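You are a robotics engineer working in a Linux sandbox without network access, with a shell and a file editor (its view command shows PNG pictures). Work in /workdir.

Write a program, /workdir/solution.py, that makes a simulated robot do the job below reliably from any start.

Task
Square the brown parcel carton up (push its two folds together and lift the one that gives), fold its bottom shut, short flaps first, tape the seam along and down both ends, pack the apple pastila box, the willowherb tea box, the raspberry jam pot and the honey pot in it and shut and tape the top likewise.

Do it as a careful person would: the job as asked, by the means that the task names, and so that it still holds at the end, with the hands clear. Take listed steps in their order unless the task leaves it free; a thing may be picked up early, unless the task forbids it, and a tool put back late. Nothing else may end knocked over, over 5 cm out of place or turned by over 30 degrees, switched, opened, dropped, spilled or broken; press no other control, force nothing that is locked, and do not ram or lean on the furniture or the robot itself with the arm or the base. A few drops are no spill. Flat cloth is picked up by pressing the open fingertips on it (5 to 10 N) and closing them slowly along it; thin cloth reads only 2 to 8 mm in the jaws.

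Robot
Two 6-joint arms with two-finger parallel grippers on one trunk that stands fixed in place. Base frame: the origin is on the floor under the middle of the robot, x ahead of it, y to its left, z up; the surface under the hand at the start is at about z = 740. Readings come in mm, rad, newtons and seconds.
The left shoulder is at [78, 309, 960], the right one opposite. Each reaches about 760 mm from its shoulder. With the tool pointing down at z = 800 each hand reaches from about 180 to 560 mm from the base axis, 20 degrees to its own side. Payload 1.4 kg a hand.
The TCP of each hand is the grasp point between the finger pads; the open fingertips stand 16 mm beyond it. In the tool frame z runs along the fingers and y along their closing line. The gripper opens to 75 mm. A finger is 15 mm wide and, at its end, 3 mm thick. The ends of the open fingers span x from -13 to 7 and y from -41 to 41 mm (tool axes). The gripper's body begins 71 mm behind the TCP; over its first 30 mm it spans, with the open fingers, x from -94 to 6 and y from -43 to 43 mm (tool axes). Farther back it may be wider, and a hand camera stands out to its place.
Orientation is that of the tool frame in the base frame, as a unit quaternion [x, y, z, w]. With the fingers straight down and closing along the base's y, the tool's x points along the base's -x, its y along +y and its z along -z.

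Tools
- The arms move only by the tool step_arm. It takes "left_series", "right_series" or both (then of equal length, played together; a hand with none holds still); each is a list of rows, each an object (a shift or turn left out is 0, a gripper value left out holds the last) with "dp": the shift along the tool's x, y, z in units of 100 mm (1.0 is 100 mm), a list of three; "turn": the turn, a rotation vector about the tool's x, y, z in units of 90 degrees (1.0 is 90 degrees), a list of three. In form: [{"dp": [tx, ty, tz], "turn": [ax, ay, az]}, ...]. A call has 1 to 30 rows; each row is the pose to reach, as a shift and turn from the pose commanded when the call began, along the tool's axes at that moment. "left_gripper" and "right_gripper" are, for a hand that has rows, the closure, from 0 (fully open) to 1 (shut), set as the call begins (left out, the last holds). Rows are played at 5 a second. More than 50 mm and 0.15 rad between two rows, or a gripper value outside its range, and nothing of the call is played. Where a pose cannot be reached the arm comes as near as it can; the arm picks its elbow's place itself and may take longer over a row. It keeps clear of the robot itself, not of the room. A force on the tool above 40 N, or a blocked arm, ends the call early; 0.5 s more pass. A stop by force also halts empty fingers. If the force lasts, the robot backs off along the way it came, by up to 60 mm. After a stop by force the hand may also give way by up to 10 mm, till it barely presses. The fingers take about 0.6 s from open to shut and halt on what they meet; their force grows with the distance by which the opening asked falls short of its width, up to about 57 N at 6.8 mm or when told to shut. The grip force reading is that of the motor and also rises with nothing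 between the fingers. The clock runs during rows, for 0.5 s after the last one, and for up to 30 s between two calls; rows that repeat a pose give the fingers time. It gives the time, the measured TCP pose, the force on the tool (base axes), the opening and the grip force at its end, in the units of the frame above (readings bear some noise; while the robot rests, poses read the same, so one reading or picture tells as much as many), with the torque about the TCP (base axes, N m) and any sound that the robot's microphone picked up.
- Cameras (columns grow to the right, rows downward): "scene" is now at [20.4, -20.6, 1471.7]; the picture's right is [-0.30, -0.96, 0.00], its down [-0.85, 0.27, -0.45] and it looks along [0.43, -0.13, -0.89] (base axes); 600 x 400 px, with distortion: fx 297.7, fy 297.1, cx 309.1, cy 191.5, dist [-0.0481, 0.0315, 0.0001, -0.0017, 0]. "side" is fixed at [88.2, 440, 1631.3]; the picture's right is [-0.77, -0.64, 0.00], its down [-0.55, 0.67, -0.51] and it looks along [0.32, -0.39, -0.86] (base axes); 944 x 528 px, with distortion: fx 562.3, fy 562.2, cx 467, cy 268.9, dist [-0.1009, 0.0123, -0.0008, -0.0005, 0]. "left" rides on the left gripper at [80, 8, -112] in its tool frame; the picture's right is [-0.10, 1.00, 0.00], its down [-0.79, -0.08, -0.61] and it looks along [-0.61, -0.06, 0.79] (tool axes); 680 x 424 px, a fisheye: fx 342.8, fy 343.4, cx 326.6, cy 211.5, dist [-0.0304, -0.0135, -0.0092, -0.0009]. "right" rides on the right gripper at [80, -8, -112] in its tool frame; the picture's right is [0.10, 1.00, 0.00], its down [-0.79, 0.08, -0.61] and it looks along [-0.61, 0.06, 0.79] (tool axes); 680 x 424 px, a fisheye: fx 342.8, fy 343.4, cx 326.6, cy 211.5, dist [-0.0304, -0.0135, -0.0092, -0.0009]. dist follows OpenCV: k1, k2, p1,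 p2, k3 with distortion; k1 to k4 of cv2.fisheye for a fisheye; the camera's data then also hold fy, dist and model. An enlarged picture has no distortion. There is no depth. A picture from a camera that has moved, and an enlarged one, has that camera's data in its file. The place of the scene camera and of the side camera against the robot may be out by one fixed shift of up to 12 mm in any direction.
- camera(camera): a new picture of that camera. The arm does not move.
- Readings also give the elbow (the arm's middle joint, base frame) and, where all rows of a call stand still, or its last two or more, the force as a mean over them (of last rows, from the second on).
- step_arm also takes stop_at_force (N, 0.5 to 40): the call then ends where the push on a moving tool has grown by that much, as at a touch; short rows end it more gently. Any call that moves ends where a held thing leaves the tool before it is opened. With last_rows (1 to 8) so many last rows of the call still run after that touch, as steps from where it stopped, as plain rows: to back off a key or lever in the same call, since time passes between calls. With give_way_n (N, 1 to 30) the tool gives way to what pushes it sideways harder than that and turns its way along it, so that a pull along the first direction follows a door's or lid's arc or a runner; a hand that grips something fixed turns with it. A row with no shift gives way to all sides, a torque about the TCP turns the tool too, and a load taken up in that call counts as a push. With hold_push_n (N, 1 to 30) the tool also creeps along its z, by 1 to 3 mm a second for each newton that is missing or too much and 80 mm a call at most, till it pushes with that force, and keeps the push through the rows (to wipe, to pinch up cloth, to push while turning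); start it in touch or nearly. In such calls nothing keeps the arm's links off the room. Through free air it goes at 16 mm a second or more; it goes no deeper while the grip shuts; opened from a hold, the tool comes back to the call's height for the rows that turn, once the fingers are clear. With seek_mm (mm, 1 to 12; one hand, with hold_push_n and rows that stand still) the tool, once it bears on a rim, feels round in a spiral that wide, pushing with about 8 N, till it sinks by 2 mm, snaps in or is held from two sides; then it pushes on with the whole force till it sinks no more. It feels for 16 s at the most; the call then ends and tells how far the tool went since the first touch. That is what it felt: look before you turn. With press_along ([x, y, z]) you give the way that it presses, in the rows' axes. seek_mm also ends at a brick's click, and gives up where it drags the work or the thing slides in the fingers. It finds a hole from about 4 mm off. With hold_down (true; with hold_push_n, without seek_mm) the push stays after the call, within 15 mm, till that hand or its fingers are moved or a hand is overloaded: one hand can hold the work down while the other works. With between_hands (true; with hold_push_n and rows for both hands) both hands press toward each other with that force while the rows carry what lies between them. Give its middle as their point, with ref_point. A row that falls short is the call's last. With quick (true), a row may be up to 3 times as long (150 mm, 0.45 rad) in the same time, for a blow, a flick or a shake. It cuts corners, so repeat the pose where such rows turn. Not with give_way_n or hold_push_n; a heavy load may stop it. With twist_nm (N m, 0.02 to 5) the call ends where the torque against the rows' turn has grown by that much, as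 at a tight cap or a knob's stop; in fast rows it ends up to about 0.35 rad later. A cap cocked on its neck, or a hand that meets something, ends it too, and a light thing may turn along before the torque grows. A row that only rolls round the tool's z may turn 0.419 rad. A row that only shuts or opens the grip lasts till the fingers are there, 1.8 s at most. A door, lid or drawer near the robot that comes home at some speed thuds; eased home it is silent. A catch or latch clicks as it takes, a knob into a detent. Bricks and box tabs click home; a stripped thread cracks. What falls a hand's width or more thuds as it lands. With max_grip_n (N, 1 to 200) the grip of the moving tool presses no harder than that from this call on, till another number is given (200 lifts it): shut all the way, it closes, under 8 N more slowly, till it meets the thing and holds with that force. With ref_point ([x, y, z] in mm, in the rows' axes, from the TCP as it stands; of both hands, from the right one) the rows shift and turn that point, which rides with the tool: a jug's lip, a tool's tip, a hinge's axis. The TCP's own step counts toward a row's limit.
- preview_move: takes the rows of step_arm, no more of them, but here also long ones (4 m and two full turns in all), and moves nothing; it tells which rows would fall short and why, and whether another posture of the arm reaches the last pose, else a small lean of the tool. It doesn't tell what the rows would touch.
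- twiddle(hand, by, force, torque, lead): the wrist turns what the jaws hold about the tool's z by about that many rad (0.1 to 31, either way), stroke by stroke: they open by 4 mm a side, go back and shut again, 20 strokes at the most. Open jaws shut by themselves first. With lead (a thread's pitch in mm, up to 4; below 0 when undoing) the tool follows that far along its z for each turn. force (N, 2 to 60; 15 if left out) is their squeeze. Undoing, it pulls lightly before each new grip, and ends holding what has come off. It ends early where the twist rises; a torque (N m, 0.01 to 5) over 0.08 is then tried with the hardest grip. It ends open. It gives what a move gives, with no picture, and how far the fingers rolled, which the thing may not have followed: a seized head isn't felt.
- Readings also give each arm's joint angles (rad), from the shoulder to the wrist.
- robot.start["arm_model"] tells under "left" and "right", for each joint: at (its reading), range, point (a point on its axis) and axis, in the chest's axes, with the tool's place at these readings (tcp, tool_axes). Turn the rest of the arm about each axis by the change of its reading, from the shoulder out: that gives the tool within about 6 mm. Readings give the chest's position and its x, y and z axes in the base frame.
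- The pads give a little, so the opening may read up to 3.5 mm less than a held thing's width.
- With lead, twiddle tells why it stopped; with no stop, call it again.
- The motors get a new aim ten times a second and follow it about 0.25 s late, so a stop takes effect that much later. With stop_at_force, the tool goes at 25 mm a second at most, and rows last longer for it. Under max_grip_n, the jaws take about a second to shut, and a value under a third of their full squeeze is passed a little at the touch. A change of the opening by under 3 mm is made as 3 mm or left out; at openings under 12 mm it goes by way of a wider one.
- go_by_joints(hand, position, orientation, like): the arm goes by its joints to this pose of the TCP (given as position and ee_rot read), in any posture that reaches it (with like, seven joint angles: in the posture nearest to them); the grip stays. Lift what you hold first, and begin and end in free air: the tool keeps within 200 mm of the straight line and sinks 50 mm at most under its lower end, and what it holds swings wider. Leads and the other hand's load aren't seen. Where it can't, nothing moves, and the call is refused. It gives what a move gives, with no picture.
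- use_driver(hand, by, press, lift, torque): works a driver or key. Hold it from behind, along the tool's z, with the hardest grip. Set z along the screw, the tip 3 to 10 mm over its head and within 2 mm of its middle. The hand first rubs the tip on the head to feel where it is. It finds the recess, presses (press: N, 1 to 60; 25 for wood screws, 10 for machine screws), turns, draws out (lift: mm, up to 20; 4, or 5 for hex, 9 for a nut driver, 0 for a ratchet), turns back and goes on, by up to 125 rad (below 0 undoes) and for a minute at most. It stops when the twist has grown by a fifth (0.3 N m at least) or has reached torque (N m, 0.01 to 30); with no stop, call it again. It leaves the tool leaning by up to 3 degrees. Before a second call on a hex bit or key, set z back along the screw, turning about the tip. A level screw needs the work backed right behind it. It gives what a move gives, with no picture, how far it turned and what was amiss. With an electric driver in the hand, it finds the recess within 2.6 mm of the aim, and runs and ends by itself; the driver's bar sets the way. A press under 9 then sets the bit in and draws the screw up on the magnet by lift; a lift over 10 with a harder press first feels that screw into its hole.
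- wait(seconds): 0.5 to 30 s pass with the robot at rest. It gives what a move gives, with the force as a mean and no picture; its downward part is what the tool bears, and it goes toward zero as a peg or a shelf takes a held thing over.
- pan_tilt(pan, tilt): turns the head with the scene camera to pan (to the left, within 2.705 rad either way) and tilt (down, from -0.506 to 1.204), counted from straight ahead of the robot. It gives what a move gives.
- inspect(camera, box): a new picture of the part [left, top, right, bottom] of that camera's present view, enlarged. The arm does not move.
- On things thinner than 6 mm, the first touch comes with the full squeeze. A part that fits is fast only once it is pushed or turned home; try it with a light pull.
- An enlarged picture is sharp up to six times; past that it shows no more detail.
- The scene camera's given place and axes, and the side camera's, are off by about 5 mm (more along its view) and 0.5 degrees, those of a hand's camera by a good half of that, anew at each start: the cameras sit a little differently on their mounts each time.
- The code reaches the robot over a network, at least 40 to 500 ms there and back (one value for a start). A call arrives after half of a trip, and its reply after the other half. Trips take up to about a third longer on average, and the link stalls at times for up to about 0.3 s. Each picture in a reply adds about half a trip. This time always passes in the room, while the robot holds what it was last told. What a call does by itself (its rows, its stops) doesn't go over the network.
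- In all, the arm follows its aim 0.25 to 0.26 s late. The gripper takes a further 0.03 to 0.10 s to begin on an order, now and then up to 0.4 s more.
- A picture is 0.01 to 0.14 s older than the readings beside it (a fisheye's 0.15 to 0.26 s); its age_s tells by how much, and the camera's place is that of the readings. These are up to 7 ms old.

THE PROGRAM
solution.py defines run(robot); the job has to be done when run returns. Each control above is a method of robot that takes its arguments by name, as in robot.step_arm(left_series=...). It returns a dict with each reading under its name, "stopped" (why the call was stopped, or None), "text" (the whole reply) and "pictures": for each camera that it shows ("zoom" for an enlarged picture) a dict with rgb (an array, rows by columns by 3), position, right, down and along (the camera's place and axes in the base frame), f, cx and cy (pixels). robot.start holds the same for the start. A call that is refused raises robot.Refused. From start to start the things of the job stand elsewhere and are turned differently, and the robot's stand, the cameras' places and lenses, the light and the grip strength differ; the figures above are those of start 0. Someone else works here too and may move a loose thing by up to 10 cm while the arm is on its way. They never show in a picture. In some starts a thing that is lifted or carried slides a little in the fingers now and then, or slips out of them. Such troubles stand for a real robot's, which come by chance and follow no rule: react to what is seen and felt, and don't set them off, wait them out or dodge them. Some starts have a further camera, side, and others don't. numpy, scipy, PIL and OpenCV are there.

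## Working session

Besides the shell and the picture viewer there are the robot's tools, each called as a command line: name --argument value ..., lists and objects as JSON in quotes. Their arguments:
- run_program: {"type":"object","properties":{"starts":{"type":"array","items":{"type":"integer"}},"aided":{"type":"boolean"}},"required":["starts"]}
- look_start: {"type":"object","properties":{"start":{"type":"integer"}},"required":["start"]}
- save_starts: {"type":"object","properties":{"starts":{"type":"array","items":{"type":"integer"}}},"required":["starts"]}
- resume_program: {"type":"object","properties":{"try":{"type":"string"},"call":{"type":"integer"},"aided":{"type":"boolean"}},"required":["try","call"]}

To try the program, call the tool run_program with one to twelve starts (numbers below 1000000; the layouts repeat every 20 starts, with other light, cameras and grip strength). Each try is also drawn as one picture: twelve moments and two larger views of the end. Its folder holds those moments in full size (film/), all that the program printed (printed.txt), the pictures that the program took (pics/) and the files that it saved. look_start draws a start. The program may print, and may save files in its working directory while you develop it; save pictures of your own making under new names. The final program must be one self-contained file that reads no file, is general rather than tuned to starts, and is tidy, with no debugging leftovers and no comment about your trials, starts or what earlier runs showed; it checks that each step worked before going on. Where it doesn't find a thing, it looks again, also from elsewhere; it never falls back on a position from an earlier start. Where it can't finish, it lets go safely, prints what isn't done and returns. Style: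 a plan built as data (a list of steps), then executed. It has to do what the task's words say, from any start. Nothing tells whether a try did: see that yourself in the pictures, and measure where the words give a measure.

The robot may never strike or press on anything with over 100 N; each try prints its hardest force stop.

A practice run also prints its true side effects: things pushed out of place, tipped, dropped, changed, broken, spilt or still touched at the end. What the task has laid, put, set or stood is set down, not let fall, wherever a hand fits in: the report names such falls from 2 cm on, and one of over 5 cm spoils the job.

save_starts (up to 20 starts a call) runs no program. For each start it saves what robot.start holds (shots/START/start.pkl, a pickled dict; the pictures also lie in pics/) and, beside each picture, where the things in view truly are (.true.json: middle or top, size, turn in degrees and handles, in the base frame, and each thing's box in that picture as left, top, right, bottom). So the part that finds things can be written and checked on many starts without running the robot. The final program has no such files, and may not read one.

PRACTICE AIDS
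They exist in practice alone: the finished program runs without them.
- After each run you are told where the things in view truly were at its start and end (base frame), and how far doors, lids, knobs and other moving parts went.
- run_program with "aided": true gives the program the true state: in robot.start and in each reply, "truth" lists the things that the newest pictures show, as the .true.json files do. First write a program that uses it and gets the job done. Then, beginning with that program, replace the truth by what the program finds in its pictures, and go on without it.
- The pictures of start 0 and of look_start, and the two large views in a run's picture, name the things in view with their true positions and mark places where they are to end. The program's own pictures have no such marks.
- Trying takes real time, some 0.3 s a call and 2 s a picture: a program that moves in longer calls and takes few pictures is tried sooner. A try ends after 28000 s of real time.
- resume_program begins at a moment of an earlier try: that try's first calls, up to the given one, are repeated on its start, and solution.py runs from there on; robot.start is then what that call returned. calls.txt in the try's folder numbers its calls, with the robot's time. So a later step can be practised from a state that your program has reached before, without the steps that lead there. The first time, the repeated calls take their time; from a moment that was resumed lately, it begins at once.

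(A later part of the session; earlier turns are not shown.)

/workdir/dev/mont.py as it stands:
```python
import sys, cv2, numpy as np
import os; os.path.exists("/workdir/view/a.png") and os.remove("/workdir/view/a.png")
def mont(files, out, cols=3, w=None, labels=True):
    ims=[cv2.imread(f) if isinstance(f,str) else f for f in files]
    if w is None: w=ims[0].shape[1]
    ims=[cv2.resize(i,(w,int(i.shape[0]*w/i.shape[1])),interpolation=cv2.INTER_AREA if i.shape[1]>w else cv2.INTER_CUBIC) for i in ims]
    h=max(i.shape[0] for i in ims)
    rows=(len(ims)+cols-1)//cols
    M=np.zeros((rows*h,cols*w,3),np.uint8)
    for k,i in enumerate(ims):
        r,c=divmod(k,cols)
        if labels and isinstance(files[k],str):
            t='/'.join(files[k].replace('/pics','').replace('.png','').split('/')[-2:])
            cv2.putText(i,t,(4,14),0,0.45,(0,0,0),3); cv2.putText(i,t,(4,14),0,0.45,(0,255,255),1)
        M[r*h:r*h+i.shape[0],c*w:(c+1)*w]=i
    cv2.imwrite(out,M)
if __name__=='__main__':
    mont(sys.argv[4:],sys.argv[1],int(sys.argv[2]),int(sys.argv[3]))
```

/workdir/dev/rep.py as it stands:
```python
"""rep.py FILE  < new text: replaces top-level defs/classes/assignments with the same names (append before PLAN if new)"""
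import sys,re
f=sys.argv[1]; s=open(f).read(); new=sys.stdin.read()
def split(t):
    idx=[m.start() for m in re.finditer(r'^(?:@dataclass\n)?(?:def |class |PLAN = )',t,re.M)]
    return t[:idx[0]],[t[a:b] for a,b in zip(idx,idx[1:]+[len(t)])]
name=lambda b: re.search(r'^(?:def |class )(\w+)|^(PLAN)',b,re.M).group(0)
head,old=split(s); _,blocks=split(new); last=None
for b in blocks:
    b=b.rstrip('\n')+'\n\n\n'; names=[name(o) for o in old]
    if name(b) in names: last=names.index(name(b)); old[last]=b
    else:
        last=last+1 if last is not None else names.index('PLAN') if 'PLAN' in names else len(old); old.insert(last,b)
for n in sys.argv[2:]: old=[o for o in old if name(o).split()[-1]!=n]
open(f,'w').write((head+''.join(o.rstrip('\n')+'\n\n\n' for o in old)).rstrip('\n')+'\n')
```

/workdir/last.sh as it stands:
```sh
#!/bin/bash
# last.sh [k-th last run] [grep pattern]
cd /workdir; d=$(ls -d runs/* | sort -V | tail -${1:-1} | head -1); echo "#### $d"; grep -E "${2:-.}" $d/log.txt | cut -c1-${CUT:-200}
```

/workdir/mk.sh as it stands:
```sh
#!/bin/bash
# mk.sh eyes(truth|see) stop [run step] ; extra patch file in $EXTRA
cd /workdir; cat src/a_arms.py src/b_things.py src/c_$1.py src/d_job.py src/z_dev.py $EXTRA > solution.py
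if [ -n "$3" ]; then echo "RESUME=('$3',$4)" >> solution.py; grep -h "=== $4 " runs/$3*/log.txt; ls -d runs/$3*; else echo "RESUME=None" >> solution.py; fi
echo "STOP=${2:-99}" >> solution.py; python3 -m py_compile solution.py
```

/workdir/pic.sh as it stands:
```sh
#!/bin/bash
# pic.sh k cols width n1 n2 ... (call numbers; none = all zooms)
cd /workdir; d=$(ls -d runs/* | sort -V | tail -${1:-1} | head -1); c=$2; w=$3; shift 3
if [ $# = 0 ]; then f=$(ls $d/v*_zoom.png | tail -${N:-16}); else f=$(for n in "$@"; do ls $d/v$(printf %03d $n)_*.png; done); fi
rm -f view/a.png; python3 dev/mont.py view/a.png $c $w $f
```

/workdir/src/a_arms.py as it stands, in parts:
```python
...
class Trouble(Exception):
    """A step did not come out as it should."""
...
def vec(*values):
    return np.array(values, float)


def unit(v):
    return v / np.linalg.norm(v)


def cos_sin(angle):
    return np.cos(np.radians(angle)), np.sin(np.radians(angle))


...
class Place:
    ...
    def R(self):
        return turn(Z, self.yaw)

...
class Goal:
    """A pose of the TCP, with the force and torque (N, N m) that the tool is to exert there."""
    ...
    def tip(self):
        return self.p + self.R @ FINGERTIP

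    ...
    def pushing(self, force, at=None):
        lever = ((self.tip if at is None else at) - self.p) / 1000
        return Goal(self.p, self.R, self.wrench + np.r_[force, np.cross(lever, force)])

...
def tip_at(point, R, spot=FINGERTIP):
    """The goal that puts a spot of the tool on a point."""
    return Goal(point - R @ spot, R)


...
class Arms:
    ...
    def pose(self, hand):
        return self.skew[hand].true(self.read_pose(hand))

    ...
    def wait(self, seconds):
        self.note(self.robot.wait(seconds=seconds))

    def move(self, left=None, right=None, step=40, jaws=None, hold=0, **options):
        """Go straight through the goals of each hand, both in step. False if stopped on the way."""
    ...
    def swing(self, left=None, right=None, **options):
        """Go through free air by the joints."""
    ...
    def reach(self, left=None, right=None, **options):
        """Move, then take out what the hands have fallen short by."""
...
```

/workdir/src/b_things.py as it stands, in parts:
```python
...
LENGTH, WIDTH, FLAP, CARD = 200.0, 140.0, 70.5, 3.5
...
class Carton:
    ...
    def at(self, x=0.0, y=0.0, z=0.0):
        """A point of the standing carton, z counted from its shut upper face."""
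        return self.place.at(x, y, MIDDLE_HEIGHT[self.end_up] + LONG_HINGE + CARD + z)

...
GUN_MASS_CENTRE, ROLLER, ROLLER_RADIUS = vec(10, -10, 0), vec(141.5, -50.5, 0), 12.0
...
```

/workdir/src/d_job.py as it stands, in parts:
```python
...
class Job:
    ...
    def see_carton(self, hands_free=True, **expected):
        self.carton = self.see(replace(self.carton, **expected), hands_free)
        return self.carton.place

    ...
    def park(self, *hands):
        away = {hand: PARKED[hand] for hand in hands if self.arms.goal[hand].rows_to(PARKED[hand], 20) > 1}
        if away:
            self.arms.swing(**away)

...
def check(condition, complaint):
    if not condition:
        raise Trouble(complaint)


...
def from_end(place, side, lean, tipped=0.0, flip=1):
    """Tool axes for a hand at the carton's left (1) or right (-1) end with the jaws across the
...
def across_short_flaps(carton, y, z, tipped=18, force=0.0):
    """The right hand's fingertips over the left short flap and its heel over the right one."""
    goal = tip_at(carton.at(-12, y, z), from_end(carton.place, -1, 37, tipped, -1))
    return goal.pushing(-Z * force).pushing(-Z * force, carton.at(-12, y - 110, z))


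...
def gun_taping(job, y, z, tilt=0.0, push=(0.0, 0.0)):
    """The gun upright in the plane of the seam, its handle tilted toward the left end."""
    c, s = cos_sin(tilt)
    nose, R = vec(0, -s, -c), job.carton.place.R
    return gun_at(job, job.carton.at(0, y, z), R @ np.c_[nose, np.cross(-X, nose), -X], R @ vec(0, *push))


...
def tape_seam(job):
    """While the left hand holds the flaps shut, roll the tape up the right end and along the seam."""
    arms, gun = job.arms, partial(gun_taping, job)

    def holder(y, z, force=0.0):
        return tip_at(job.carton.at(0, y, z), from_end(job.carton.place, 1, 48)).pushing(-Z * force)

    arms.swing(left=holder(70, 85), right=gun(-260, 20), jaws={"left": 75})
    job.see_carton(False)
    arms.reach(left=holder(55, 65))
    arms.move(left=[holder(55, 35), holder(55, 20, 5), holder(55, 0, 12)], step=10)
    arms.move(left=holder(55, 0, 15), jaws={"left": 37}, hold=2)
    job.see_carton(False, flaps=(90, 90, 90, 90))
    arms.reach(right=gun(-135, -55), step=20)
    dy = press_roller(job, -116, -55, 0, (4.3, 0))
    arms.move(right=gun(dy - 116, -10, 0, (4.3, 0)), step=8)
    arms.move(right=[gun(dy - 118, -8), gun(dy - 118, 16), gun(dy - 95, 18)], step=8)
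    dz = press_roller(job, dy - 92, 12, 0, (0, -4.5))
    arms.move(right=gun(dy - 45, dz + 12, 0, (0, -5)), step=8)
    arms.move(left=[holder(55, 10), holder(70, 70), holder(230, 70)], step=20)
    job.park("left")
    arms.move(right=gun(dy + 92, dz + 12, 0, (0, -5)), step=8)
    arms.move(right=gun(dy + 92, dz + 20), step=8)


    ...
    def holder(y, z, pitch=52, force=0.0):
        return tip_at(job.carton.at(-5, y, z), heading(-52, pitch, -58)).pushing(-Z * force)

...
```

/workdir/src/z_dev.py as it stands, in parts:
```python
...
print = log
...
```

resume_program --try "061_start2" --call 123 --aided true

```text
start 2: the program ran to its end; ended at 354 s after 55 calls; force stops 0; side effects: parcel jam on the floor; parcel honey on the floor; parcel back is still touched; parcel left bottom is still touched; parcel gun is still touched; parcel back bottom is still touched; picture: runs/062_start2/film.png
truly, at the start (base frame, mm): brown parcel carton middle [441.0, -173.0, 742.0], turned -102.0 degrees; apple pastila box middle [530.0, 130.0, 765.0], turned -86.0 degrees; brown parcel carton inside top [398.0, -164.0, 813.0], turned -102.0 degrees; willowherb tea box middle [613.0, 136.0, 783.0], turned -86.0 degrees; raspberry jam pot middle [439.0, 168.0, 785.0], turned -86.0 degrees; honey pot middle [445.0, 80.0, 785.0], turned -86.0 degrees; brown parcel carton left bottom flap middle [367.0, -127.0, 748.0], turned to 0.0 degrees (shut 90.0, open 0.0); brown parcel carton front bottom flap middle [357.0, -155.0, 742.0], turned to 0.0 degrees (shut 90.0, open 0.0); brown parcel carton back bottom flap middle [328.0, -292.0, 751.0], turned to 0.0 degrees (shut 90.0, open 0.0); brown parcel carton left wall middle [448.0, -144.0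, 748.0], turned to 2.0 degrees (shut 90.0, open 0.0); brown parcel carton right bottom flap middle [326.0, -323.0, 744.0], turned to -0.0 degrees (shut 90.0, open 0.0); brown parcel carton back wall middle [412.0, -310.0, 751.0], turned to 178.0 degrees (shut 90.0, open 0.0); brown parcel carton right wall middle [406.0, -340.0, 744.0], turned to 2.0 degrees (shut 90.0, open 0.0); brown parcel carton left top flap middle [528.0, -161.0, 748.0], turned to 0.0 degrees (shut 90.0, open 0.0); brown parcel carton front top flap middle [526.0, -191.0, 742.0], turned to 0.0 degrees (shut 90.0, open 0.0); parcel goods board middle [522.0, 129.0, 744.0], turned -86.0 degrees
truly, at the end (base frame, mm): brown parcel carton middle [430.0, -307.0, 947.0], turned -7.0 degrees; apple pastila box middle [580.0, 234.0, 763.0], turned -152.0 degrees; brown parcel carton inside top [427.0, -225.0, 925.0], turned -7.0 degrees; willowherb tea box middle [613.0, 136.0, 783.0], turned -86.0 degrees; raspberry jam pot middle [347.0, 384.0, 26.0], turned -10.0 degrees; honey pot middle [483.0, 325.0, 37.0], turned -173.0 degrees; brown parcel carton back bottom flap middle [425.0, -160.0, 910.0], turned to 27.9 degrees (shut 90.0, open 0.0); red tape gun middle [369.0, 18.0, 940.0], turned -81.0 degrees; brown parcel carton back wall middle [386.0, -208.0, 852.0], turned to 89.8 degrees (shut 90.0, open 0.0); brown parcel carton left bottom flap middle [366.0, -223.0, 954.0], turned to 103.7 degrees (shut 90.0, open 0.0); brown parcel carton left wall middle [320.0, -247.0, 950.0], turned to 90.2 degrees (shut 90.0, open 0.0); brown parcel carton right bottom flap middle [486.0, -228.0, 896.0], turned to 83.0 degrees (shut 90.0, open 0.0); brown parcel carton back top flap middle [352.0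, -272.0, 806.0], turned to 6.0 degrees (shut 90.0, open 0.0); brown parcel carton front bottom flap middle [464.0, -243.0, 994.0], turned to 3.4 degrees (shut 90.0, open 0.0); brown parcel carton left top flap middle [286.0, -306.0, 904.0], turned to -0.5 degrees (shut 90.0, open 0.0); brown parcel carton right wall middle [496.0, -268.0, 849.0], turned to 90.2 degrees (shut 90.0, open 0.0)
truly, parts that move: brown parcel carton left bottom flap turns from 90 (shut) to 0 (open) degrees: 0 at the start, -0.3 to 138.4 on the way, 103.7 at the end; brown parcel carton front bottom flap turns from 90 (shut) to 0 (open) degrees: 0 at the start, -2.5 to 49.2 on the way, 3.4 at the end; brown parcel carton back bottom flap turns from 90 (shut) to 0 (open) degrees: 0 at the start, -3.3 to 77.5 on the way, 27.9 at the end; brown parcel carton left wall turns from 90 (shut) to 0 (open) degrees: 2 at the start, 2 to 135 on the way, 90.2 at the end; brown parcel carton right bottom flap turns from 90 (shut) to 0 (open) degrees: -0 at the start, -0 to 117 on the way, 83 at the end; brown parcel carton back wall turns from 90 (shut) to 0 (open) degrees: 178 at the start, 45 to 178 on the way, 89.8 at the end; brown parcel carton right wall turns from 90 (shut) to 0 (open) degrees: 2 at the start, 2 to 135 on the way, 90.2 at the end; brown parcel carton left top flap turns from 90 (shut) to 0 (open) degrees: 0 at the start, -0.6 to 0 on the way, -0.5 at the end
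```

```bash
cd /workdir && ./last.sh 1 | cut -d' ' -f1,3- | cut -c1-170; N=4 ./pic.sh 1 2 640
```

```text
####
=== @123 fold the near bottom flap t=244 cpu=1
[124] L(347,-48,970) e(1,0,-2) F(2,-1,0) o52 | c(358,-209,861) y4 t90 bb39 lb84 lw88 rb87
[125] L(349,-88,961) e(0,0,0) F(-1,0,0) o52 | c(358,-209,861) y4 t90 bb39 lb84 lw88 rb87
[126] L(354,-145,957) e(-1,0,0) F(-1,1,-1) o52 | c(358,-209,861) y4 t90 bb39 lb84 lw88 rb87
[127] L(355,-146,958) e(1,-1,2) F(-1,1,0) o3 | c(361,-208,861) y5 t90 bb38 lb84 lw88 rb87
[128] L(379,-145,950) e(0,-3,2) F(-1,1,5) o3 | c(363,-212,863) y5 t90 bb34 fb32 lb85 lw90 rb85
[129] L(433,-138,962) e(34,3,49) F(1,4,17) o3 | c(401,-216,909) y9 t105 bb34 bt10 fb49 lb87 lw90 rb87
[130] L(384,-145,950) e(-1,-3,5) F(2,-3,1) o3 | c(365,-210,863) y4 t90 bb34 fb41 lb87 lw89 rb86
[131] L(383,-144,948) e(-1,-2,3) F(1,-1,1) o22 | c(368,-208,861) y3 t90 bb34 fb29 lb85 lw90 rb85
[132] L(384,-72,949) e(-1,-1,-3) F(2,-1,0) o22 | c(368,-197,861) y0 t90 bb34 fb26 lb85 lw90 rb85
[133] see carton (440,-198,1) err(0,-1,1) k89 f(83,86,34,26) 0.9/0.90
=== @133 set the carton straight t=263 cpu=1
[134] L(438,-52,989) e(0,1,-2) F(3,-2,0) o0 R(442,-344,991) e(0,-2,0) F(-1,0,0) o0 | c(368,-197,861) y0 t90 bb34 fb26 lb85 lw90 rb85
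[135] see carton (440,-198,1) err(0,-1,1) k89 f(83,86,34,26) 1.0/0.91
[136] L(438,-76,829) e(-1,1,1) F(1,0,1) o0 R(440,-319,828) e(-1,0,0) F(0,-1,1) o0 | c(368,-197,861) y0 t90 fb26 lb85 lw90 rb85
[137] L(439,-91,829) e(1,2,1) F(-1,3,0) o0 R(439,-305,826) e(-2,-2,-2) F(1,-2,0) o0 | c(370,-198,861) y0 t90 fb26 lb85 lw90 rb85
[138] L(439,-92,830) e(0,1,2) F(-1,5,2) o0 R(438,-304,826) e(-3,-1,-2) F(0,-4,-1) o0 | c(370,-197,861) y0 t90 fb26 lb85 lw90 rb85
[139] L(430,-89,830) e(5,1,-1) F(2,2,-1) o0 R(423,-300,829) e(-2,0,-2) F(1,-5,-1) o0 | c(358,-191,863) y-1 t90 fb26 lb85 lw90 rb85
[140] L(423,-65,824) e(-2,0,-4) F(0,-1,-1) o0 R(425,-326,827) e(0,-1,-1) F(-1,1,0) o0 | c(353,-192,861) y-1 t90 fb26 lb85 lw90 rb85
[141] L(425,-40,968) e(0,0,-2) F(0,-1,-2) o0 R(424,-351,968) e(-1,-1,-2) F(-1,1,-1) o0 | c(353,-192,861) y-1 t90 bb34 fb26 lb85 lw90 rb85
[142] see carton (425,-194,0) err(0,-1,1) k89 f(83,86,34,26) 1.0/0.91
=== @142 take the tape gun t=275 cpu=1
[143] L(280,481,963) e(-2,-1,-1) F(0,0,-1) o0 R(192,-573,974) e(1,0,0) F(1,-1,-1) o0 | c(353,-192,861) y-1 t90 fb26 rb85 rw90
[144] see tape gun (420,-619,39) err(2,-3,2) 1.0/0.72 1.0/0.72
[145] R(394,-662,851) e(-1,0,3) F(-4,5,0) o62 | c(353,-192,861) y-1 t90 rb85 rw90
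[146] see tape gun (421,-619,40) err(3,-3,3) 0.8/0.72 0.8/0.58
[147] R(396,-663,779) e(0,-1,1) F(-1,0,0) o62 | c(353,-192,861) y-1 t90 rb85 rw90
[148] R(396,-663,749) e(0,-1,1) F(0,-1,1) o62 | c(353,-192,861) y-1 t90 rb85 rw90
[149] R(396,-662,746) e(-1,0,-2) F(0,0,2) o22 | c(353,-192,861) y-1 t90 rb85 rw90
[150] R(395,-663,855) e(-2,-1,-13) F(1,-2,-5) o22 | c(353,-192,861) y-1 t90 rb85 rw90
=== @150 tape the bottom seam t=290 cpu=2
[151] L(423,-125,1001) e(-3,0,1) F(-3,3,-2) o74 R(445,-489,1121) e(0,-2,-1) F(0,-1,-3) o22 | c(353,-192,861) y-1 t90 bb34 fb26 lb85 lw90 rb85
[152] see carton (425,-194,0) err(0,-1,1) k89 f(83,86,34,26) 0.8/0.89
[153] L(425,-139,981) e(0,1,1) F(0,0,1) o74 | c(353,-192,861) y-1 t90 bb34 fb26 lb85 lw90 rb85
[154] L(420,-124,882) e(-5,15,-33) F(0,0,8) o75 | c(313,-183,861) y-1 t90 bb48 fb25 lb132 lw91 rb85
[155] L(425,-122,879) e(0,17,-36) F(1,-2,13) o52 | c(312,-189,870) y2 t93 bb53 bt-3 fb25 lb138 lw91 rb86
[156] see carton (381,-187,3) err(-3,-2,1) k90 f(90,90,90,90) 0.8/0.52 0.8/0.63
[157] R(410,-355,1049) e(-1,-1,1) F(2,-2,-4) o22 | c(312,-189,870) y2 t93 bb53 bt-3 fb25 lb138 lw91 rb86
[158] R(409,-332,1046) e(-1,3,-1) F(2,-5,-4) o22 | c(311,-179,869) y2 t93 bb53 fb25 lb136 lw87 rb89
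[159] R(408,-329,1047) e(-1,-2,-1) F(2,-5,-3) o22 | c(311,-179,869) y2 t93 bb53 fb25 lb136 lw87 rb89
[160] R(408,-328,1089) e(-2,-2,-4) F(0,-4,-7) o22 | c(311,-178,869) y2 t93 bb53 fb25 lb136 lw87 rb89
[161] R(408,-313,1122) e(0,-8,1) F(1,-2,-5) o22 | c(311,-179,869) y2 t93 bb53 fb25 lb136 lw87 rb89
[162] R(406,-312,1113) e(-2,-10,-2) F(1,0,1) o22 | c(314,-183,862) y4 t90 bb43 fb25 lb130 lw87 rb88
[163] R(407,-258,1103) e(1,-2,-9) F(1,-1,-1) o22 | c(313,-186,861) y5 t90 bb38 fb25 lb125 lw87 rb99
[164] L(389,-123,922) e(21,-166,-63) F(0,0,0) o35 | c(259,-209,868) y15 t90 bb10 fb23 lb103 lw92 rb117 stopped in row 8 (left hand): the held thing left the tool; the com
[165] L(277,483,967) e(-5,1,3) F(1,0,0) o35 | c(393,369,915) y131 t93 bb13 fb3 lb101 lw89 rb80 heard: thud, thud
[166] R(391,-123,1068) e(-7,-4,-44) F(0,-2,-4) o22 | c(393,369,915) y131 t93 bb13 fb3 lb101 lw89 rb80
[167] R(396,-119,1112) e(-2,0,-8) F(1,0,-6) o22 | c(393,369,915) y131 t93 bb13 fb3 lb101 lw89 rb80
=== @167 tape down its left end t=329 cpu=2
[168] R(377,131,976) e(-7,3,7) F(-1,-3,-4) o22 | c(393,369,915) y131 t93 bb13 fb3 lb101 lw89 rb80
[169] R(376,132,954) e(-8,4,9) F(0,-2,-3) o22 | c(393,369,915) y131 t93 bb13 fb3 lb101 lw89 rb80
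[170] R(379,130,938) e(-5,2,-6) F(0,0,-4) o22 | c(393,369,915) y131 t93 bb13 fb3 lb101 lw89 rb80
[171] L(498,183,1085) e(-2,3,-15) F(1,0,0) o35 | c(605,72,1167) y111 t138 bb11 fb3 lb101 lw89 rb80
[172] L(367,-172,973) e(-8,5,-12) F(-3,4,-3) o35 | c(405,-336,1012) y78 t128 bb10 fb3 lb101 lw89 rb80
[173] L(361,-156,903) e(-14,16,-22) F(-3,4,9) o35 | c(424,-315,947) y82 t129 bb23 bt6 fb3 lb102 lw90 rb81
[174] R(387,97,924) e(2,-19,-21) F(0,3,-6) o22 | c(425,-314,947) y82 t130 bb23 bt6 fb3 lb103 lw90 rb81
[175] R(387,76,927) e(1,-21,-18) F(0,2,-5) o22 | c(426,-312,947) y82 t130 bb24 bt6 fb3 lb103 lw90 rb82
[176] R(386,61,929) e(0,-15,-16) F(2,3,-6) o22 | c(427,-311,947) y83 t130 bb25 bt6 fb3 lb103 lw90 rb82
TROUBLE roller does not bear on the carton
```

View /workdir/view/a.png

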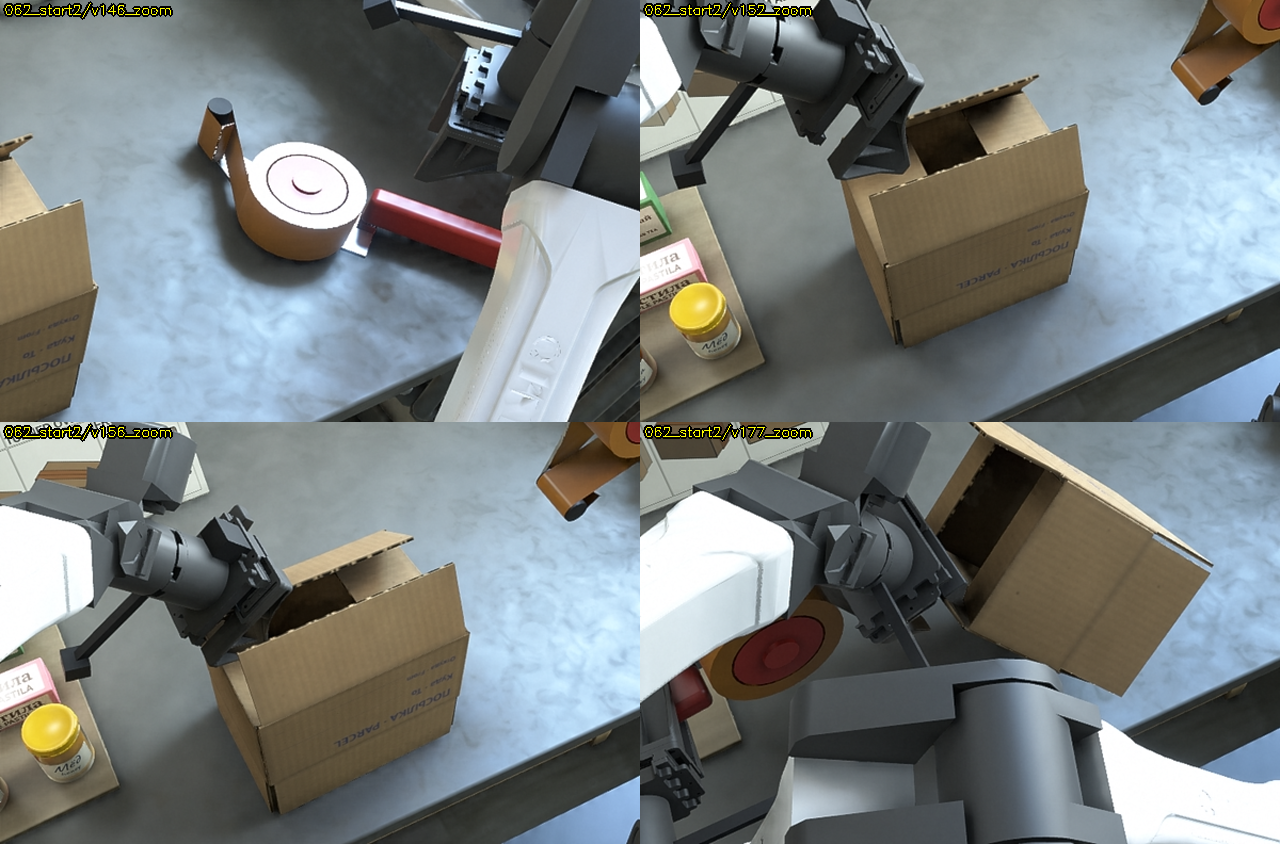

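```bash
cd /workdir && python3 dev/rep.py src/d_job.py <<'E'
def on_long_flap(carton, side, angle, y=70, radius=45, force=0.0):
    """The left hand's jaws about the left corner of the far (1) or near (-1) long flap."""
    c, s = cos_sin(angle)
    hinge = vec(side * 71.75, y, -CARD)
    goal = tip_at(carton.at(*(hinge + radius * vec(-side * s, 0, c))),
                  from_end(carton.place, 1, 82, side * angle))
    return goal.pushing(-Z * force, carton.at(*hinge))


def fold_long_flap(job, side):
    """Take a long flap by its corner and crease it over the short ones."""
    arms, carton = job.arms, job.carton
    flap, most = partial(on_long_flap, carton, side), 88 if carton.end_up == "bottom" else 80
    arms.swing(left=flap(0, 165, 60), jaws={"left": 52})
    arms.reach(left=flap(0, 125, 50))
    arms.move(left=flap(0), step=15)
    arms.move(jaws={"left": 0}, hold=2, max_grip_n=200)
    arms.move(left=[flap(a, force=1 + a / 8) for a in (12, 24, 35)], step=10)
    if side > 0:
        arms.move(right=[across_short_flaps(carton, 45, 60), across_short_flaps(carton, 20, 100),
                         across_short_flaps(carton, -60, 100)], step=20)
    arms.move(left=[flap(a, force=1 + a / 8) for a in (50, 68, most)], step=10)
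    arms.wait(20)
    arms.move(left=[flap(65, force=4), flap(46)], step=15)
    arms.move(jaws={"left": 22}, hold=2)
    arms.move(left=flap(44, 140, 55), step=20)
    job.park("right")
    job.see_carton(flaps=(83, 86, 42, 0 if side > 0 else 42))
E
python3 - <<'E'
s=open('/workdir/src/d_job.py').read()
s=s.replace("""    arms.move(left=[holder(55, 35), holder(55, 20, 5), holder(55, 0, 12)], step=10)
""","""    arms.move(left=[holder(55, 35), holder(55, 20, 5), holder(55, 0, 12)], step=10)
    check(arms.pose("left").tip[2] > job.carton.at()[2] - 8, "a finger has slid between the long flaps")
""")
open('/workdir/src/d_job.py','w').write(s)
E
./mk.sh see 99 && python3 dev/dry2.py 2 | grep -v "gap" | cut -c1-110;  ./mk.sh see 15 061_start2 8
```

```text
START 2
=== 13 @126 tape down its left end t=300 cpu=6
=== 33 @290 tape down its left end t=681 cpu=14
=== 35 @309 end t=735 cpu=15

=== 8 @111 fold the far bottom flap t=222 cpu=6
runs/061_start2
```

resume_program --try "061_start2" --call 111 --aided true

```text
start 2: the program ran to its end; ended at 428 s after 79 calls; force stops 0; side effects: none; picture: runs/063_start2/film.png
truly, at the start (base frame, mm): brown parcel carton middle [441.0, -173.0, 742.0], turned -102.0 degrees; apple pastila box middle [530.0, 130.0, 765.0], turned -86.0 degrees; brown parcel carton inside top [398.0, -164.0, 813.0], turned -102.0 degrees; willowherb tea box middle [613.0, 136.0, 783.0], turned -86.0 degrees; raspberry jam pot middle [439.0, 168.0, 785.0], turned -86.0 degrees; honey pot middle [445.0, 80.0, 785.0], turned -86.0 degrees; brown parcel carton left bottom flap middle [367.0, -127.0, 748.0], turned to 0.0 degrees (shut 90.0, open 0.0); brown parcel carton front bottom flap middle [357.0, -155.0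, 742.0], turned to 0.0 degrees (shut 90.0, open 0.0); brown parcel carton back bottom flap middle [328.0, -292.0, 751.0], turned to 0.0 degrees (shut 90.0, open 0.0); brown parcel carton left wall middle [448.0, -144.0, 748.0], turned to 2.0 degrees (shut 90.0, open 0.0); brown parcel carton right bottom flap middle [326.0, -323.0, 744.0], turned to -0.0 degrees (shut 90.0, open 0.0); brown parcel carton back wall middle [412.0, -310.0, 751.0], turned to 178.0 degrees (shut 90.0, open 0.0); brown parcel carton right wall middle [406.0, -340.0, 744.0], turned to 2.0 degrees (shut 90.0, open 0.0); brown parcel carton left top flap middle [528.0, -161.0, 748.0], turned to 0.0 degrees (shut 90.0, open 0.0); brown parcel carton front top flap middle [526.0, -191.0, 742.0], turned to 0.0 degrees (shut 90.0, open 0.0); parcel goods board middle [522.0, 129.0, 744.0], turned -86.0 degrees
truly, at the end (base frame, mm): brown parcel carton middle [247.0, 15.0, 861.0], turned -54.0 degrees; apple pastila box middle [524.0, 152.0, 765.0], turned -95.0 degrees; brown parcel carton inside top [305.0, 57.0, 906.0], turned -54.0 degrees; willowherb tea box middle [607.0, 145.0, 783.0], turned -95.0 degrees; raspberry jam pot middle [439.0, 204.0, 785.0], turned -95.0 degrees; honey pot middle [432.0, 116.0, 785.0], turned -95.0 degrees; red tape gun middle [431.0, -619.0, 769.0], turned 38.0 degrees; radio tuning knob middle [392.0, -802.0, 946.0], turned to 0.0 degrees (shut 0.0, open 270.0); radio volume knob middle [438.0, -802.0, 946.0], turned to 0.0 degrees (shut 0.0, open 270.0); radio middle [490.0, -854.0, 986.0], turned -180.0 degrees; brown parcel carton left wall middle [246.0, 140.0, 861.0], turned to 90.1 degrees (shut 90.0, open 0.0); brown parcel carton left bottom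 flap middle [267.0, 111.0, 911.0], turned to 86.3 degrees (shut 90.0, open 0.0); pink balsam middle [742.0, -835.0, 976.0], turned 90.0 degrees; brown parcel carton left top flap middle [246.0, 139.0, 779.0], turned to 1.3 degrees (shut 90.0, open 0.0); brown parcel carton back bottom flap middle [343.0, 85.0, 938.0], turned to 44.1 degrees (shut 90.0, open 0.0); brown parcel carton back wall middle [363.0, 100.0, 861.0], turned to 89.9 degrees (shut 90.0, open 0.0)
truly, parts that move: brown parcel carton left bottom flap turns from 90 (shut) to 0 (open) degrees: 0 at the start, -0.3 to 103.1 on the way, 86.3 at the end; brown parcel carton front bottom flap turns from 90 (shut) to 0 (open) degrees: 0 at the start, -2.5 to 88.4 on the way, 47.4 at the end; brown parcel carton back bottom flap turns from 90 (shut) to 0 (open) degrees: 0 at the start, -3.3 to 77.5 on the way, 44.1 at the end; brown parcel carton left wall turns from 90 (shut) to 0 (open) degrees: 2 at the start, 2 to 135 on the way, 90.1 at the end; brown parcel carton right bottom flap turns from 90 (shut) to 0 (open) degrees: -0 at the start, -0 to 97 on the way, 86.6 at the end; brown parcel carton back wall turns from 90 (shut) to 0 (open) degrees: 178 at the start, 45 to 178 on the way, 89.9 at the end; brown parcel carton right wall turns from 90 (shut) to 0 (open) degrees: 2 at the start, 2 to 135 on the way, 90.1 at the end; brown parcel carton left top flap turns from 90 (shut) to 0 (open) degrees: 0 at the start, 0 to 12.6 on the way, 1.3 at the end
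```

```bash
cd /workdir && cat > l.sh <<'E'
#!/bin/bash
# l.sh k [from-pattern] [to-pattern]: compact log, truth shown only when it changes
./last.sh ${1:-1} | sed -n "/${2:-.}/,/${3:-ZZZZ}/p" | python3 -c "
import sys
last=''
for l in sys.stdin:
    l=l.rstrip()
    if l.startswith('['): p=l.split(' '); l=' '.join(p[:1]+p[2:])
    a,_,b=l.partition(' | ')
    print((a if b==last or not b else l)[:190]); last=b or last
"
E
chmod +x l.sh; sed -i 's/CUT:-200/CUT:-300/' last.sh; ./l.sh 1; N=4 ./pic.sh 1 2 640
```

```text
#### runs/063_start2
=== 8 @111 fold the far bottom flap t=222 cpu=1
[112] L(494,-30,971) e(-1,0,0) F(1,0,1) o52 | c(365,-200,861) y4 t90 lb91 lw87 rb96
[113] L(498,-70,963) e(0,0,2) F(-4,2,1) o52
[114] L(503,-125,958) e(0,0,1) F(-1,1,0) o52 | c(365,-200,861) y4 t90 lb91 lw87 rb97
[115] L(503,-125,958) e(-1,0,1) F(-1,3,1) o3
[116] L(479,-126,949) e(1,1,0) F(4,-3,6) o3 | c(364,-200,861) y5 t90 bb34 lb92 lw87 rb97
[117] R(430,-263,1014) e(-1,-1,-1) F(-2,2,-2) o0 | c(364,-201,861) y5 t90 bb34 lb81 lw87 rb88
[118] L(461,-124,915) e(3,5,2) F(-2,7,24) o3 | c(365,-197,864) y5 t90 bb77 lb89 lw87 rb89
[120] L(473,-129,945) e(2,-1,2) F(1,0,2) o3 | c(362,-204,861) y4 t90 bb47 lb84 lw87 rb88
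[121] L(473,-128,946) e(2,-1,3) F(0,0,0) o22 | c(362,-204,861) y4 t90 bb43 lb83 lw87 rb88
[122] L(458,-60,950) e(-1,-1,-1) F(1,-1,-2) o22 | c(362,-203,861) y5 t90 bb43 lb83 lw87 rb88
[123] R(190,-572,972) e(-1,1,-3) F(1,-1,1) o0
[124] see carton (434,-201,5) err(0,-1,0) k87 f(83,86,42,0) 1.0/0.91
=== 9 @124 fold the near bottom flap t=265 cpu=1
[125] L(347,-43,970) e(0,0,-2) F(3,0,-1) o52
[126] L(351,-82,962) e(0,1,0) F(-1,2,0) o52
[127] L(356,-137,956) e(0,1,0) F(-1,4,0) o52
[128] L(356,-138,956) e(0,0,-1) F(-2,2,0) o3 | c(363,-203,861) y5 t90 bb42 lb83 lw87 rb88
[129] L(380,-138,949) e(-2,-2,0) F(-2,2,5) o3 | c(364,-206,862) y5 t90 bb35 fb32 lb85 lw90 rb85
[130] L(407,-131,926) e(6,3,12) F(-3,4,14) o3 | c(379,-201,868) y7 t90 bb36 bt11 fb74 lb89 lw90 rb88
[132] L(390,-136,946) e(2,-1,3) F(1,-2,1) o3 | c(372,-204,863) y7 t90 bb36 fb46 lb87 lw89 rb86
[133] L(388,-134,939) e(-1,1,-4) F(1,-1,-1) o22 | c(373,-205,861) y7 t90 bb36 fb42 lb86 lw90 rb86
[134] L(386,-65,948) e(-2,0,-3) F(-1,0,0) o22
[135] see carton (445,-198,8) err(1,-1,1) k89 f(83,86,36,42) 0.9/0.90
=== 10 @135 set the carton straight t=302 cpu=1
[136] L(426,-54,989) e(0,1,-2) F(1,-1,0) o0 R(465,-344,991) e(1,-1,0) F(-2,2,-1) o0
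[137] see carton (445,-198,8) err(1,-1,1) k89 f(83,86,36,42) 1.0/0.91
[138] L(428,-79,829) e(-1,0,1) F(0,0,1) o0 R(460,-319,828) e(-1,-1,0) F(0,0,1) o0 | c(373,-205,861) y7 t90 fb42 lb86 lw90 rb86
[139] L(432,-93,830) e(1,1,2) F(-2,3,0) o0 R(457,-305,824) e(-2,-3,-4) F(1,-3,0) o0 | c(375,-207,861) y7 t90 fb42 lb86 lw90 rb86
[140] L(432,-94,831) e(1,1,3) F(-1,5,1) o0 R(457,-304,825) e(-2,-1,-3) F(1,-6,0) o0 | c(375,-207,861) y7 t90 fb41 lb86 lw90 rb86
[141] L(426,-90,830) e(1,0,-1) F(3,0,-2) o0 R(424,-302,828) e(-1,-2,-3) F(2,-4,-1) o0 | c(356,-194,863) y0 t90 fb41 lb86 lw90 rb85
[142] L(424,-64,824) e(-1,1,-4) F(1,-2,-1) o0 R(425,-326,828) e(0,-1,0) F(-1,2,0) o0 | c(351,-194,861) y0 t90 fb41 lb86 lw90 rb85
[143] L(425,-41,968) e(0,-1,-2) F(0,-1,-2) o0 R(424,-351,968) e(-1,-1,-2) F(0,1,-1) o0 | c(351,-194,861) y0 t90 bb36 fb41 lb86 lw90 rb85
[144] see carton (424,-195,1) err(1,-1,1) k89 f(83,86,36,41) 1.0/0.90
=== 11 @144 take the tape gun t=314 cpu=1
[145] L(280,481,964) e(-2,-1,0) F(0,0,-2) o0 R(191,-573,974) e(0,0,0) F(0,-1,-2) o0 | c(351,-194,861) y0 t90 fb41 rb85 rw90
[146] see tape gun (421,-619,39) err(3,-3,2) 1.0/0.72 1.0/0.72
[147] R(395,-663,851) e(-1,-1,3) F(-2,3,0) o62 | c(351,-194,861) y0 t90 rb85 rw90
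[148] see tape gun (421,-619,40) err(3,-3,3) 0.8/0.72 0.9/0.50
[149] R(396,-663,779) e(-1,-1,1) F(0,0,1) o62
[150] R(396,-663,749) e(-1,-1,1) F(0,0,0) o62
[151] R(396,-662,749) e(-1,-1,1) F(0,2,1) o22
[152] R(395,-664,860) e(-1,-2,-8) F(-1,1,-5) o22
=== 12 @152 tape the bottom seam t=330 cpu=2
[153] L(419,-124,1001) e(-4,2,1) F(-2,2,-1) o74 R(450,-489,1122) e(0,-1,-1) F(2,-1,-3) o22 | c(351,-194,861) y0 t90 bb36 fb41 lb86 lw90 rb85
[154] see carton (424,-195,1) err(1,-1,1) k89 f(83,86,36,42) 0.8/0.88
[155] L(423,-139,982) e(0,1,2) F(0,-1,1) o74
[156] L(430,-146,925) e(6,-6,10) F(2,0,13) o75 | c(351,-194,861) y0 t90 bb77 fb88 lb90 lw90 rb90
[157] L(441,-146,928) e(17,-6,13) F(1,0,16) o37 | c(350,-194,861) y0 t90 bb70 fb67 lb88 lw90 rb88
[158] see carton (422,-195,1) err(0,-1,1) k89 f(90,90,90,90) 0.8/0.80
[159] R(446,-363,1046) e(0,-1,-2) F(1,-2,-4) o22
[160] R(445,-344,1047) e(0,0,-1) F(2,-7,-6) o22
[161] R(445,-342,1090) e(-1,-1,-3) F(0,-4,-7) o22 | c(350,-194,861) y0 t90 bb70 fb67 lb88 lw90 rb88 heard: rip
[162] R(445,-328,1116) e(0,-9,-5) F(2,-2,-6) o22 | c(350,-194,861) y0 t90 bb70 fb67 lb88 lw90 rb88
[163] R(444,-326,1113) e(-1,-9,-1) F(-1,-1,1) o22
[164] R(443,-305,1114) e(-1,-35,2) F(-3,-7,4) o22
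[165] L(417,35,982) e(-1,0,-3) F(2,-2,0) o37 | c(332,-184,861) y11 t90 bb45 fb46 lb86 lw90 rb86
[166] L(281,479,964) e(-1,-2,0) F(1,1,2) o37 | c(333,-184,861) y11 t90 bb45 fb46 lb86 lw90 rb86
[167] R(445,-153,1115) e(3,-21,2) F(-1,-5,1) o22 | c(316,-86,861) y26 t90 bb44 fb45 lb86 lw90 rb90
[168] R(445,-145,1124) e(2,-12,4) F(1,-1,-4) o22 | c(315,-79,865) y28 t90 bb42 fb44 lb86 lw90 rb86
=== 13 @168 tape down its left end t=368 cpu=2
[169] R(439,115,982) e(0,-5,12) F(-1,-5,-3) o22 | c(252,-1,873) y18 t89 bb44 fb52 lb87 lw90 rb87
[170] R(439,116,973) e(1,-3,29) F(-1,-4,-1) o22 | c(252,2,872) y19 t88 bb45 bt3 fb68 lb88 lt5 lw90 rb88
[171] R(439,118,968) e(1,-2,23) F(-3,-6,5) o22 | c(251,4,871) y19 t88 bb47 bt3 fb76 lb89 lt7 lw90 rb89
[172] L(499,180,1097) e(-1,0,-3) F(0,0,0) o37
[173] L(417,-185,988) e(-1,0,3) F(-3,4,-1) o37 | c(251,4,871) y19 t88 bb47 bt3 fb76 lb89 lw90 rb89
[174] L(392,-146,857) e(-26,34,-68) F(1,-3,1) o36 | c(252,5,871) y20 t88 bb47 bt3 fb76 lb89 lw90 rb89 left hand out of reach, approached as far as the arm can: row 9 (row 9: the arm would me
[175] R(440,107,968) e(1,0,24) F(0,5,1) o22 | c(252,-1,865) y20 t87 bb49 fb79 lb89 lw91 rb89
[176] R(435,120,975) e(-4,9,78) F(0,0,-1) o22 | c(248,11,868) y19 t87 bb47 fb83 lb89 lw90 rb89 stopped in row 7 (right hand): the arm was blocked (forearm on something outside); the commande
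[177] R(434,128,976) e(-4,10,79) F(0,0,0) o22 | c(248,18,870) y19 t87 bb47 fb83 lb89 lw89 rb89 stopped in row 10 (right hand): the arm was blocked (forearm on something outside); the command
[178] L(501,179,1096) e(1,-1,-4) F(2,-2,2) o37 | c(248,18,870) y19 t87 bb47 fb83 lb89 lt12 lw89 rb89
[179] L(283,483,967) e(1,2,3) F(0,-2,0) o37 | c(248,18,870) y19 t87 bb47 fb83 lb89 lt13 lw89 rb89
[180] R(444,-50,1146) e(3,-2,-6) F(1,4,-3) o22 | c(247,15,861) y36 t90 bb44 fb47 lb86 lw90 rb87
[181] R(451,-380,1161) e(5,-2,-11) F(-2,1,-7) o22 | c(247,15,861) y36 t90 bb44 lb86 lw90 heard: snap
[182] see carton (339,58,9) err(34,1,-27) k99 f(90,90,90,90) 1.0/0.05 0.4/0.52
=== 14 @182 put the tape gun down t=409 cpu=3
[183] R(410,-227,1159) e(2,0,-4) F(1,0,-3) o22 | c(247,15,861) y36 t90 bb44 fb47 lb86 lw90 rb87
[184] R(398,-666,862) e(4,-4,-6) F(-2,3,-5) o22 | c(247,15,861) y36 t90 bb44 lb86 lw90
[185] R(398,-667,762) e(4,-5,-6) F(0,0,-3) o22
[186] R(404,-667,751) e(10,-5,3) F(-1,-1,2) o22
[187] R(405,-666,752) e(11,-4,4) F(0,0,0) o62
[188] R(399,-663,848) e(5,-1,-10) F(-2,3,-2) o62
=== 15 @188 tip the carton on its side t=424 cpu=3
```

View /workdir/view/a.png

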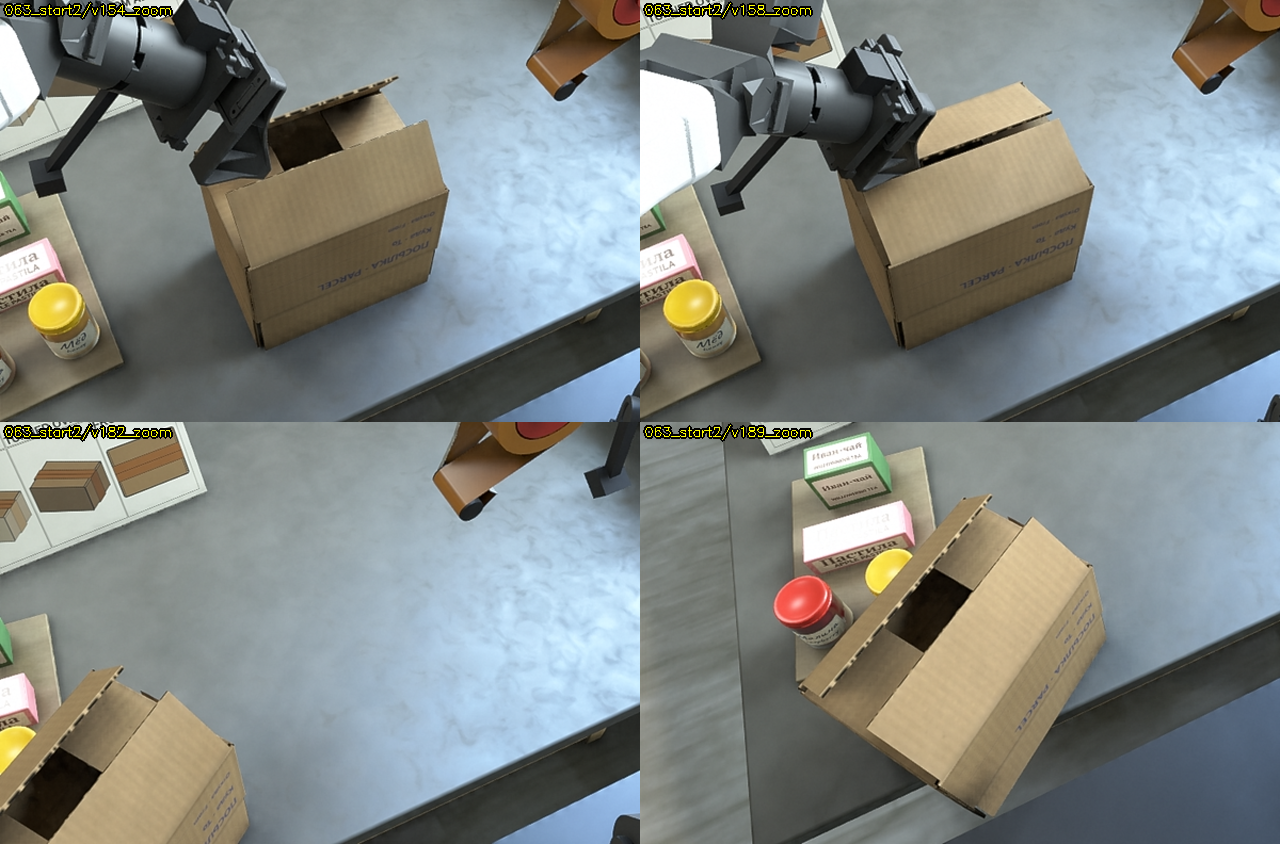

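```bash
cd /workdir && python3 dev/rep.py src/d_job.py <<'E'
def roller_off(job):
    """By how much the roller is off its goal, along the carton's y and z."""
    roller = job.gun_grasp.inverse @ Goal(ROLLER, np.eye(3))
    return (job.carton.place.R.T @ ((job.arms.pose("right") @ roller).p - (job.arms.goal["right"] @ roller).p))[1:]


def roll(job, *goals):
    check(job.arms.move(right=list(goals), step=8) and np.abs(roller_off(job)).max() < 12,
          "the tape gun's roller is off its way")


def press_roller(job, y, z, tilt, push):
    """Press the roller on the carton, and give by how much that surface is off."""
    way, off = unit(vec(*push)), 0.0
    while abs(off) < 12:
        roll(job, gun_taping(job, *(vec(y, z) + off * way), tilt, push))
        beyond = roller_off(job) @ way
        off += beyond
        if abs(beyond) < 4 or off * beyond <= 0:
            return off * way.sum()
    raise Trouble("the roller does not bear on the carton")


def tape_seam(job):
    """While the left hand holds the flaps shut, roll the tape up the right end and along the seam."""
    arms, gun = job.arms, partial(gun_taping, job)

    def holder(y, z, force=0.0):
        x = FLAP * np.diff(np.sin(np.radians(job.carton.flaps[2:])))[0] / 2 * (z > 25)
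        return tip_at(job.carton.at(x, y, z), from_end(job.carton.place, 1, 48)).pushing(-Z * force)

    arms.swing(left=holder(70, 85), right=gun(-260, 20), jaws={"left": 75})
    job.see_carton(False)
    arms.reach(left=holder(55, 65))
    arms.move(left=holder(55, 30, 1), step=10)
    arms.move(jaws={"left": 50}, hold=2)
    arms.move(left=[holder(55, 15, 7), holder(55, 0, 19)], step=8)
    check(abs(arms.pose("left").tip[2] - job.carton.at()[2]) < 8, "the long flaps are not held shut")
    job.see_carton(False, flaps=(90, 90, 90, 90))
    arms.reach(right=gun(-135, -55), step=20)
    dy = press_roller(job, -116, -55, 0, (4.3, 0))
    roll(job, gun(dy - 116, -10, 0, (4.3, 0)))
    roll(job, gun(dy - 118, -8), gun(dy - 118, 16), gun(dy - 95, 18))
    dz = press_roller(job, dy - 92, 12, 0, (0, -4.5))
    roll(job, gun(dy - 45, dz + 12, 0, (0, -5)))
    arms.move(left=[holder(55, 10), holder(70, 70), holder(230, 70)], step=20)
    job.park("left")
    roll(job, gun(dy + 92, dz + 12, 0, (0, -5)))
    roll(job, gun(dy + 92, dz + 20))
E
./mk.sh see 15 063_start2 12
```

```text
=== 12 @152 tape the bottom seam t=330 cpu=2
runs/063_start2
```

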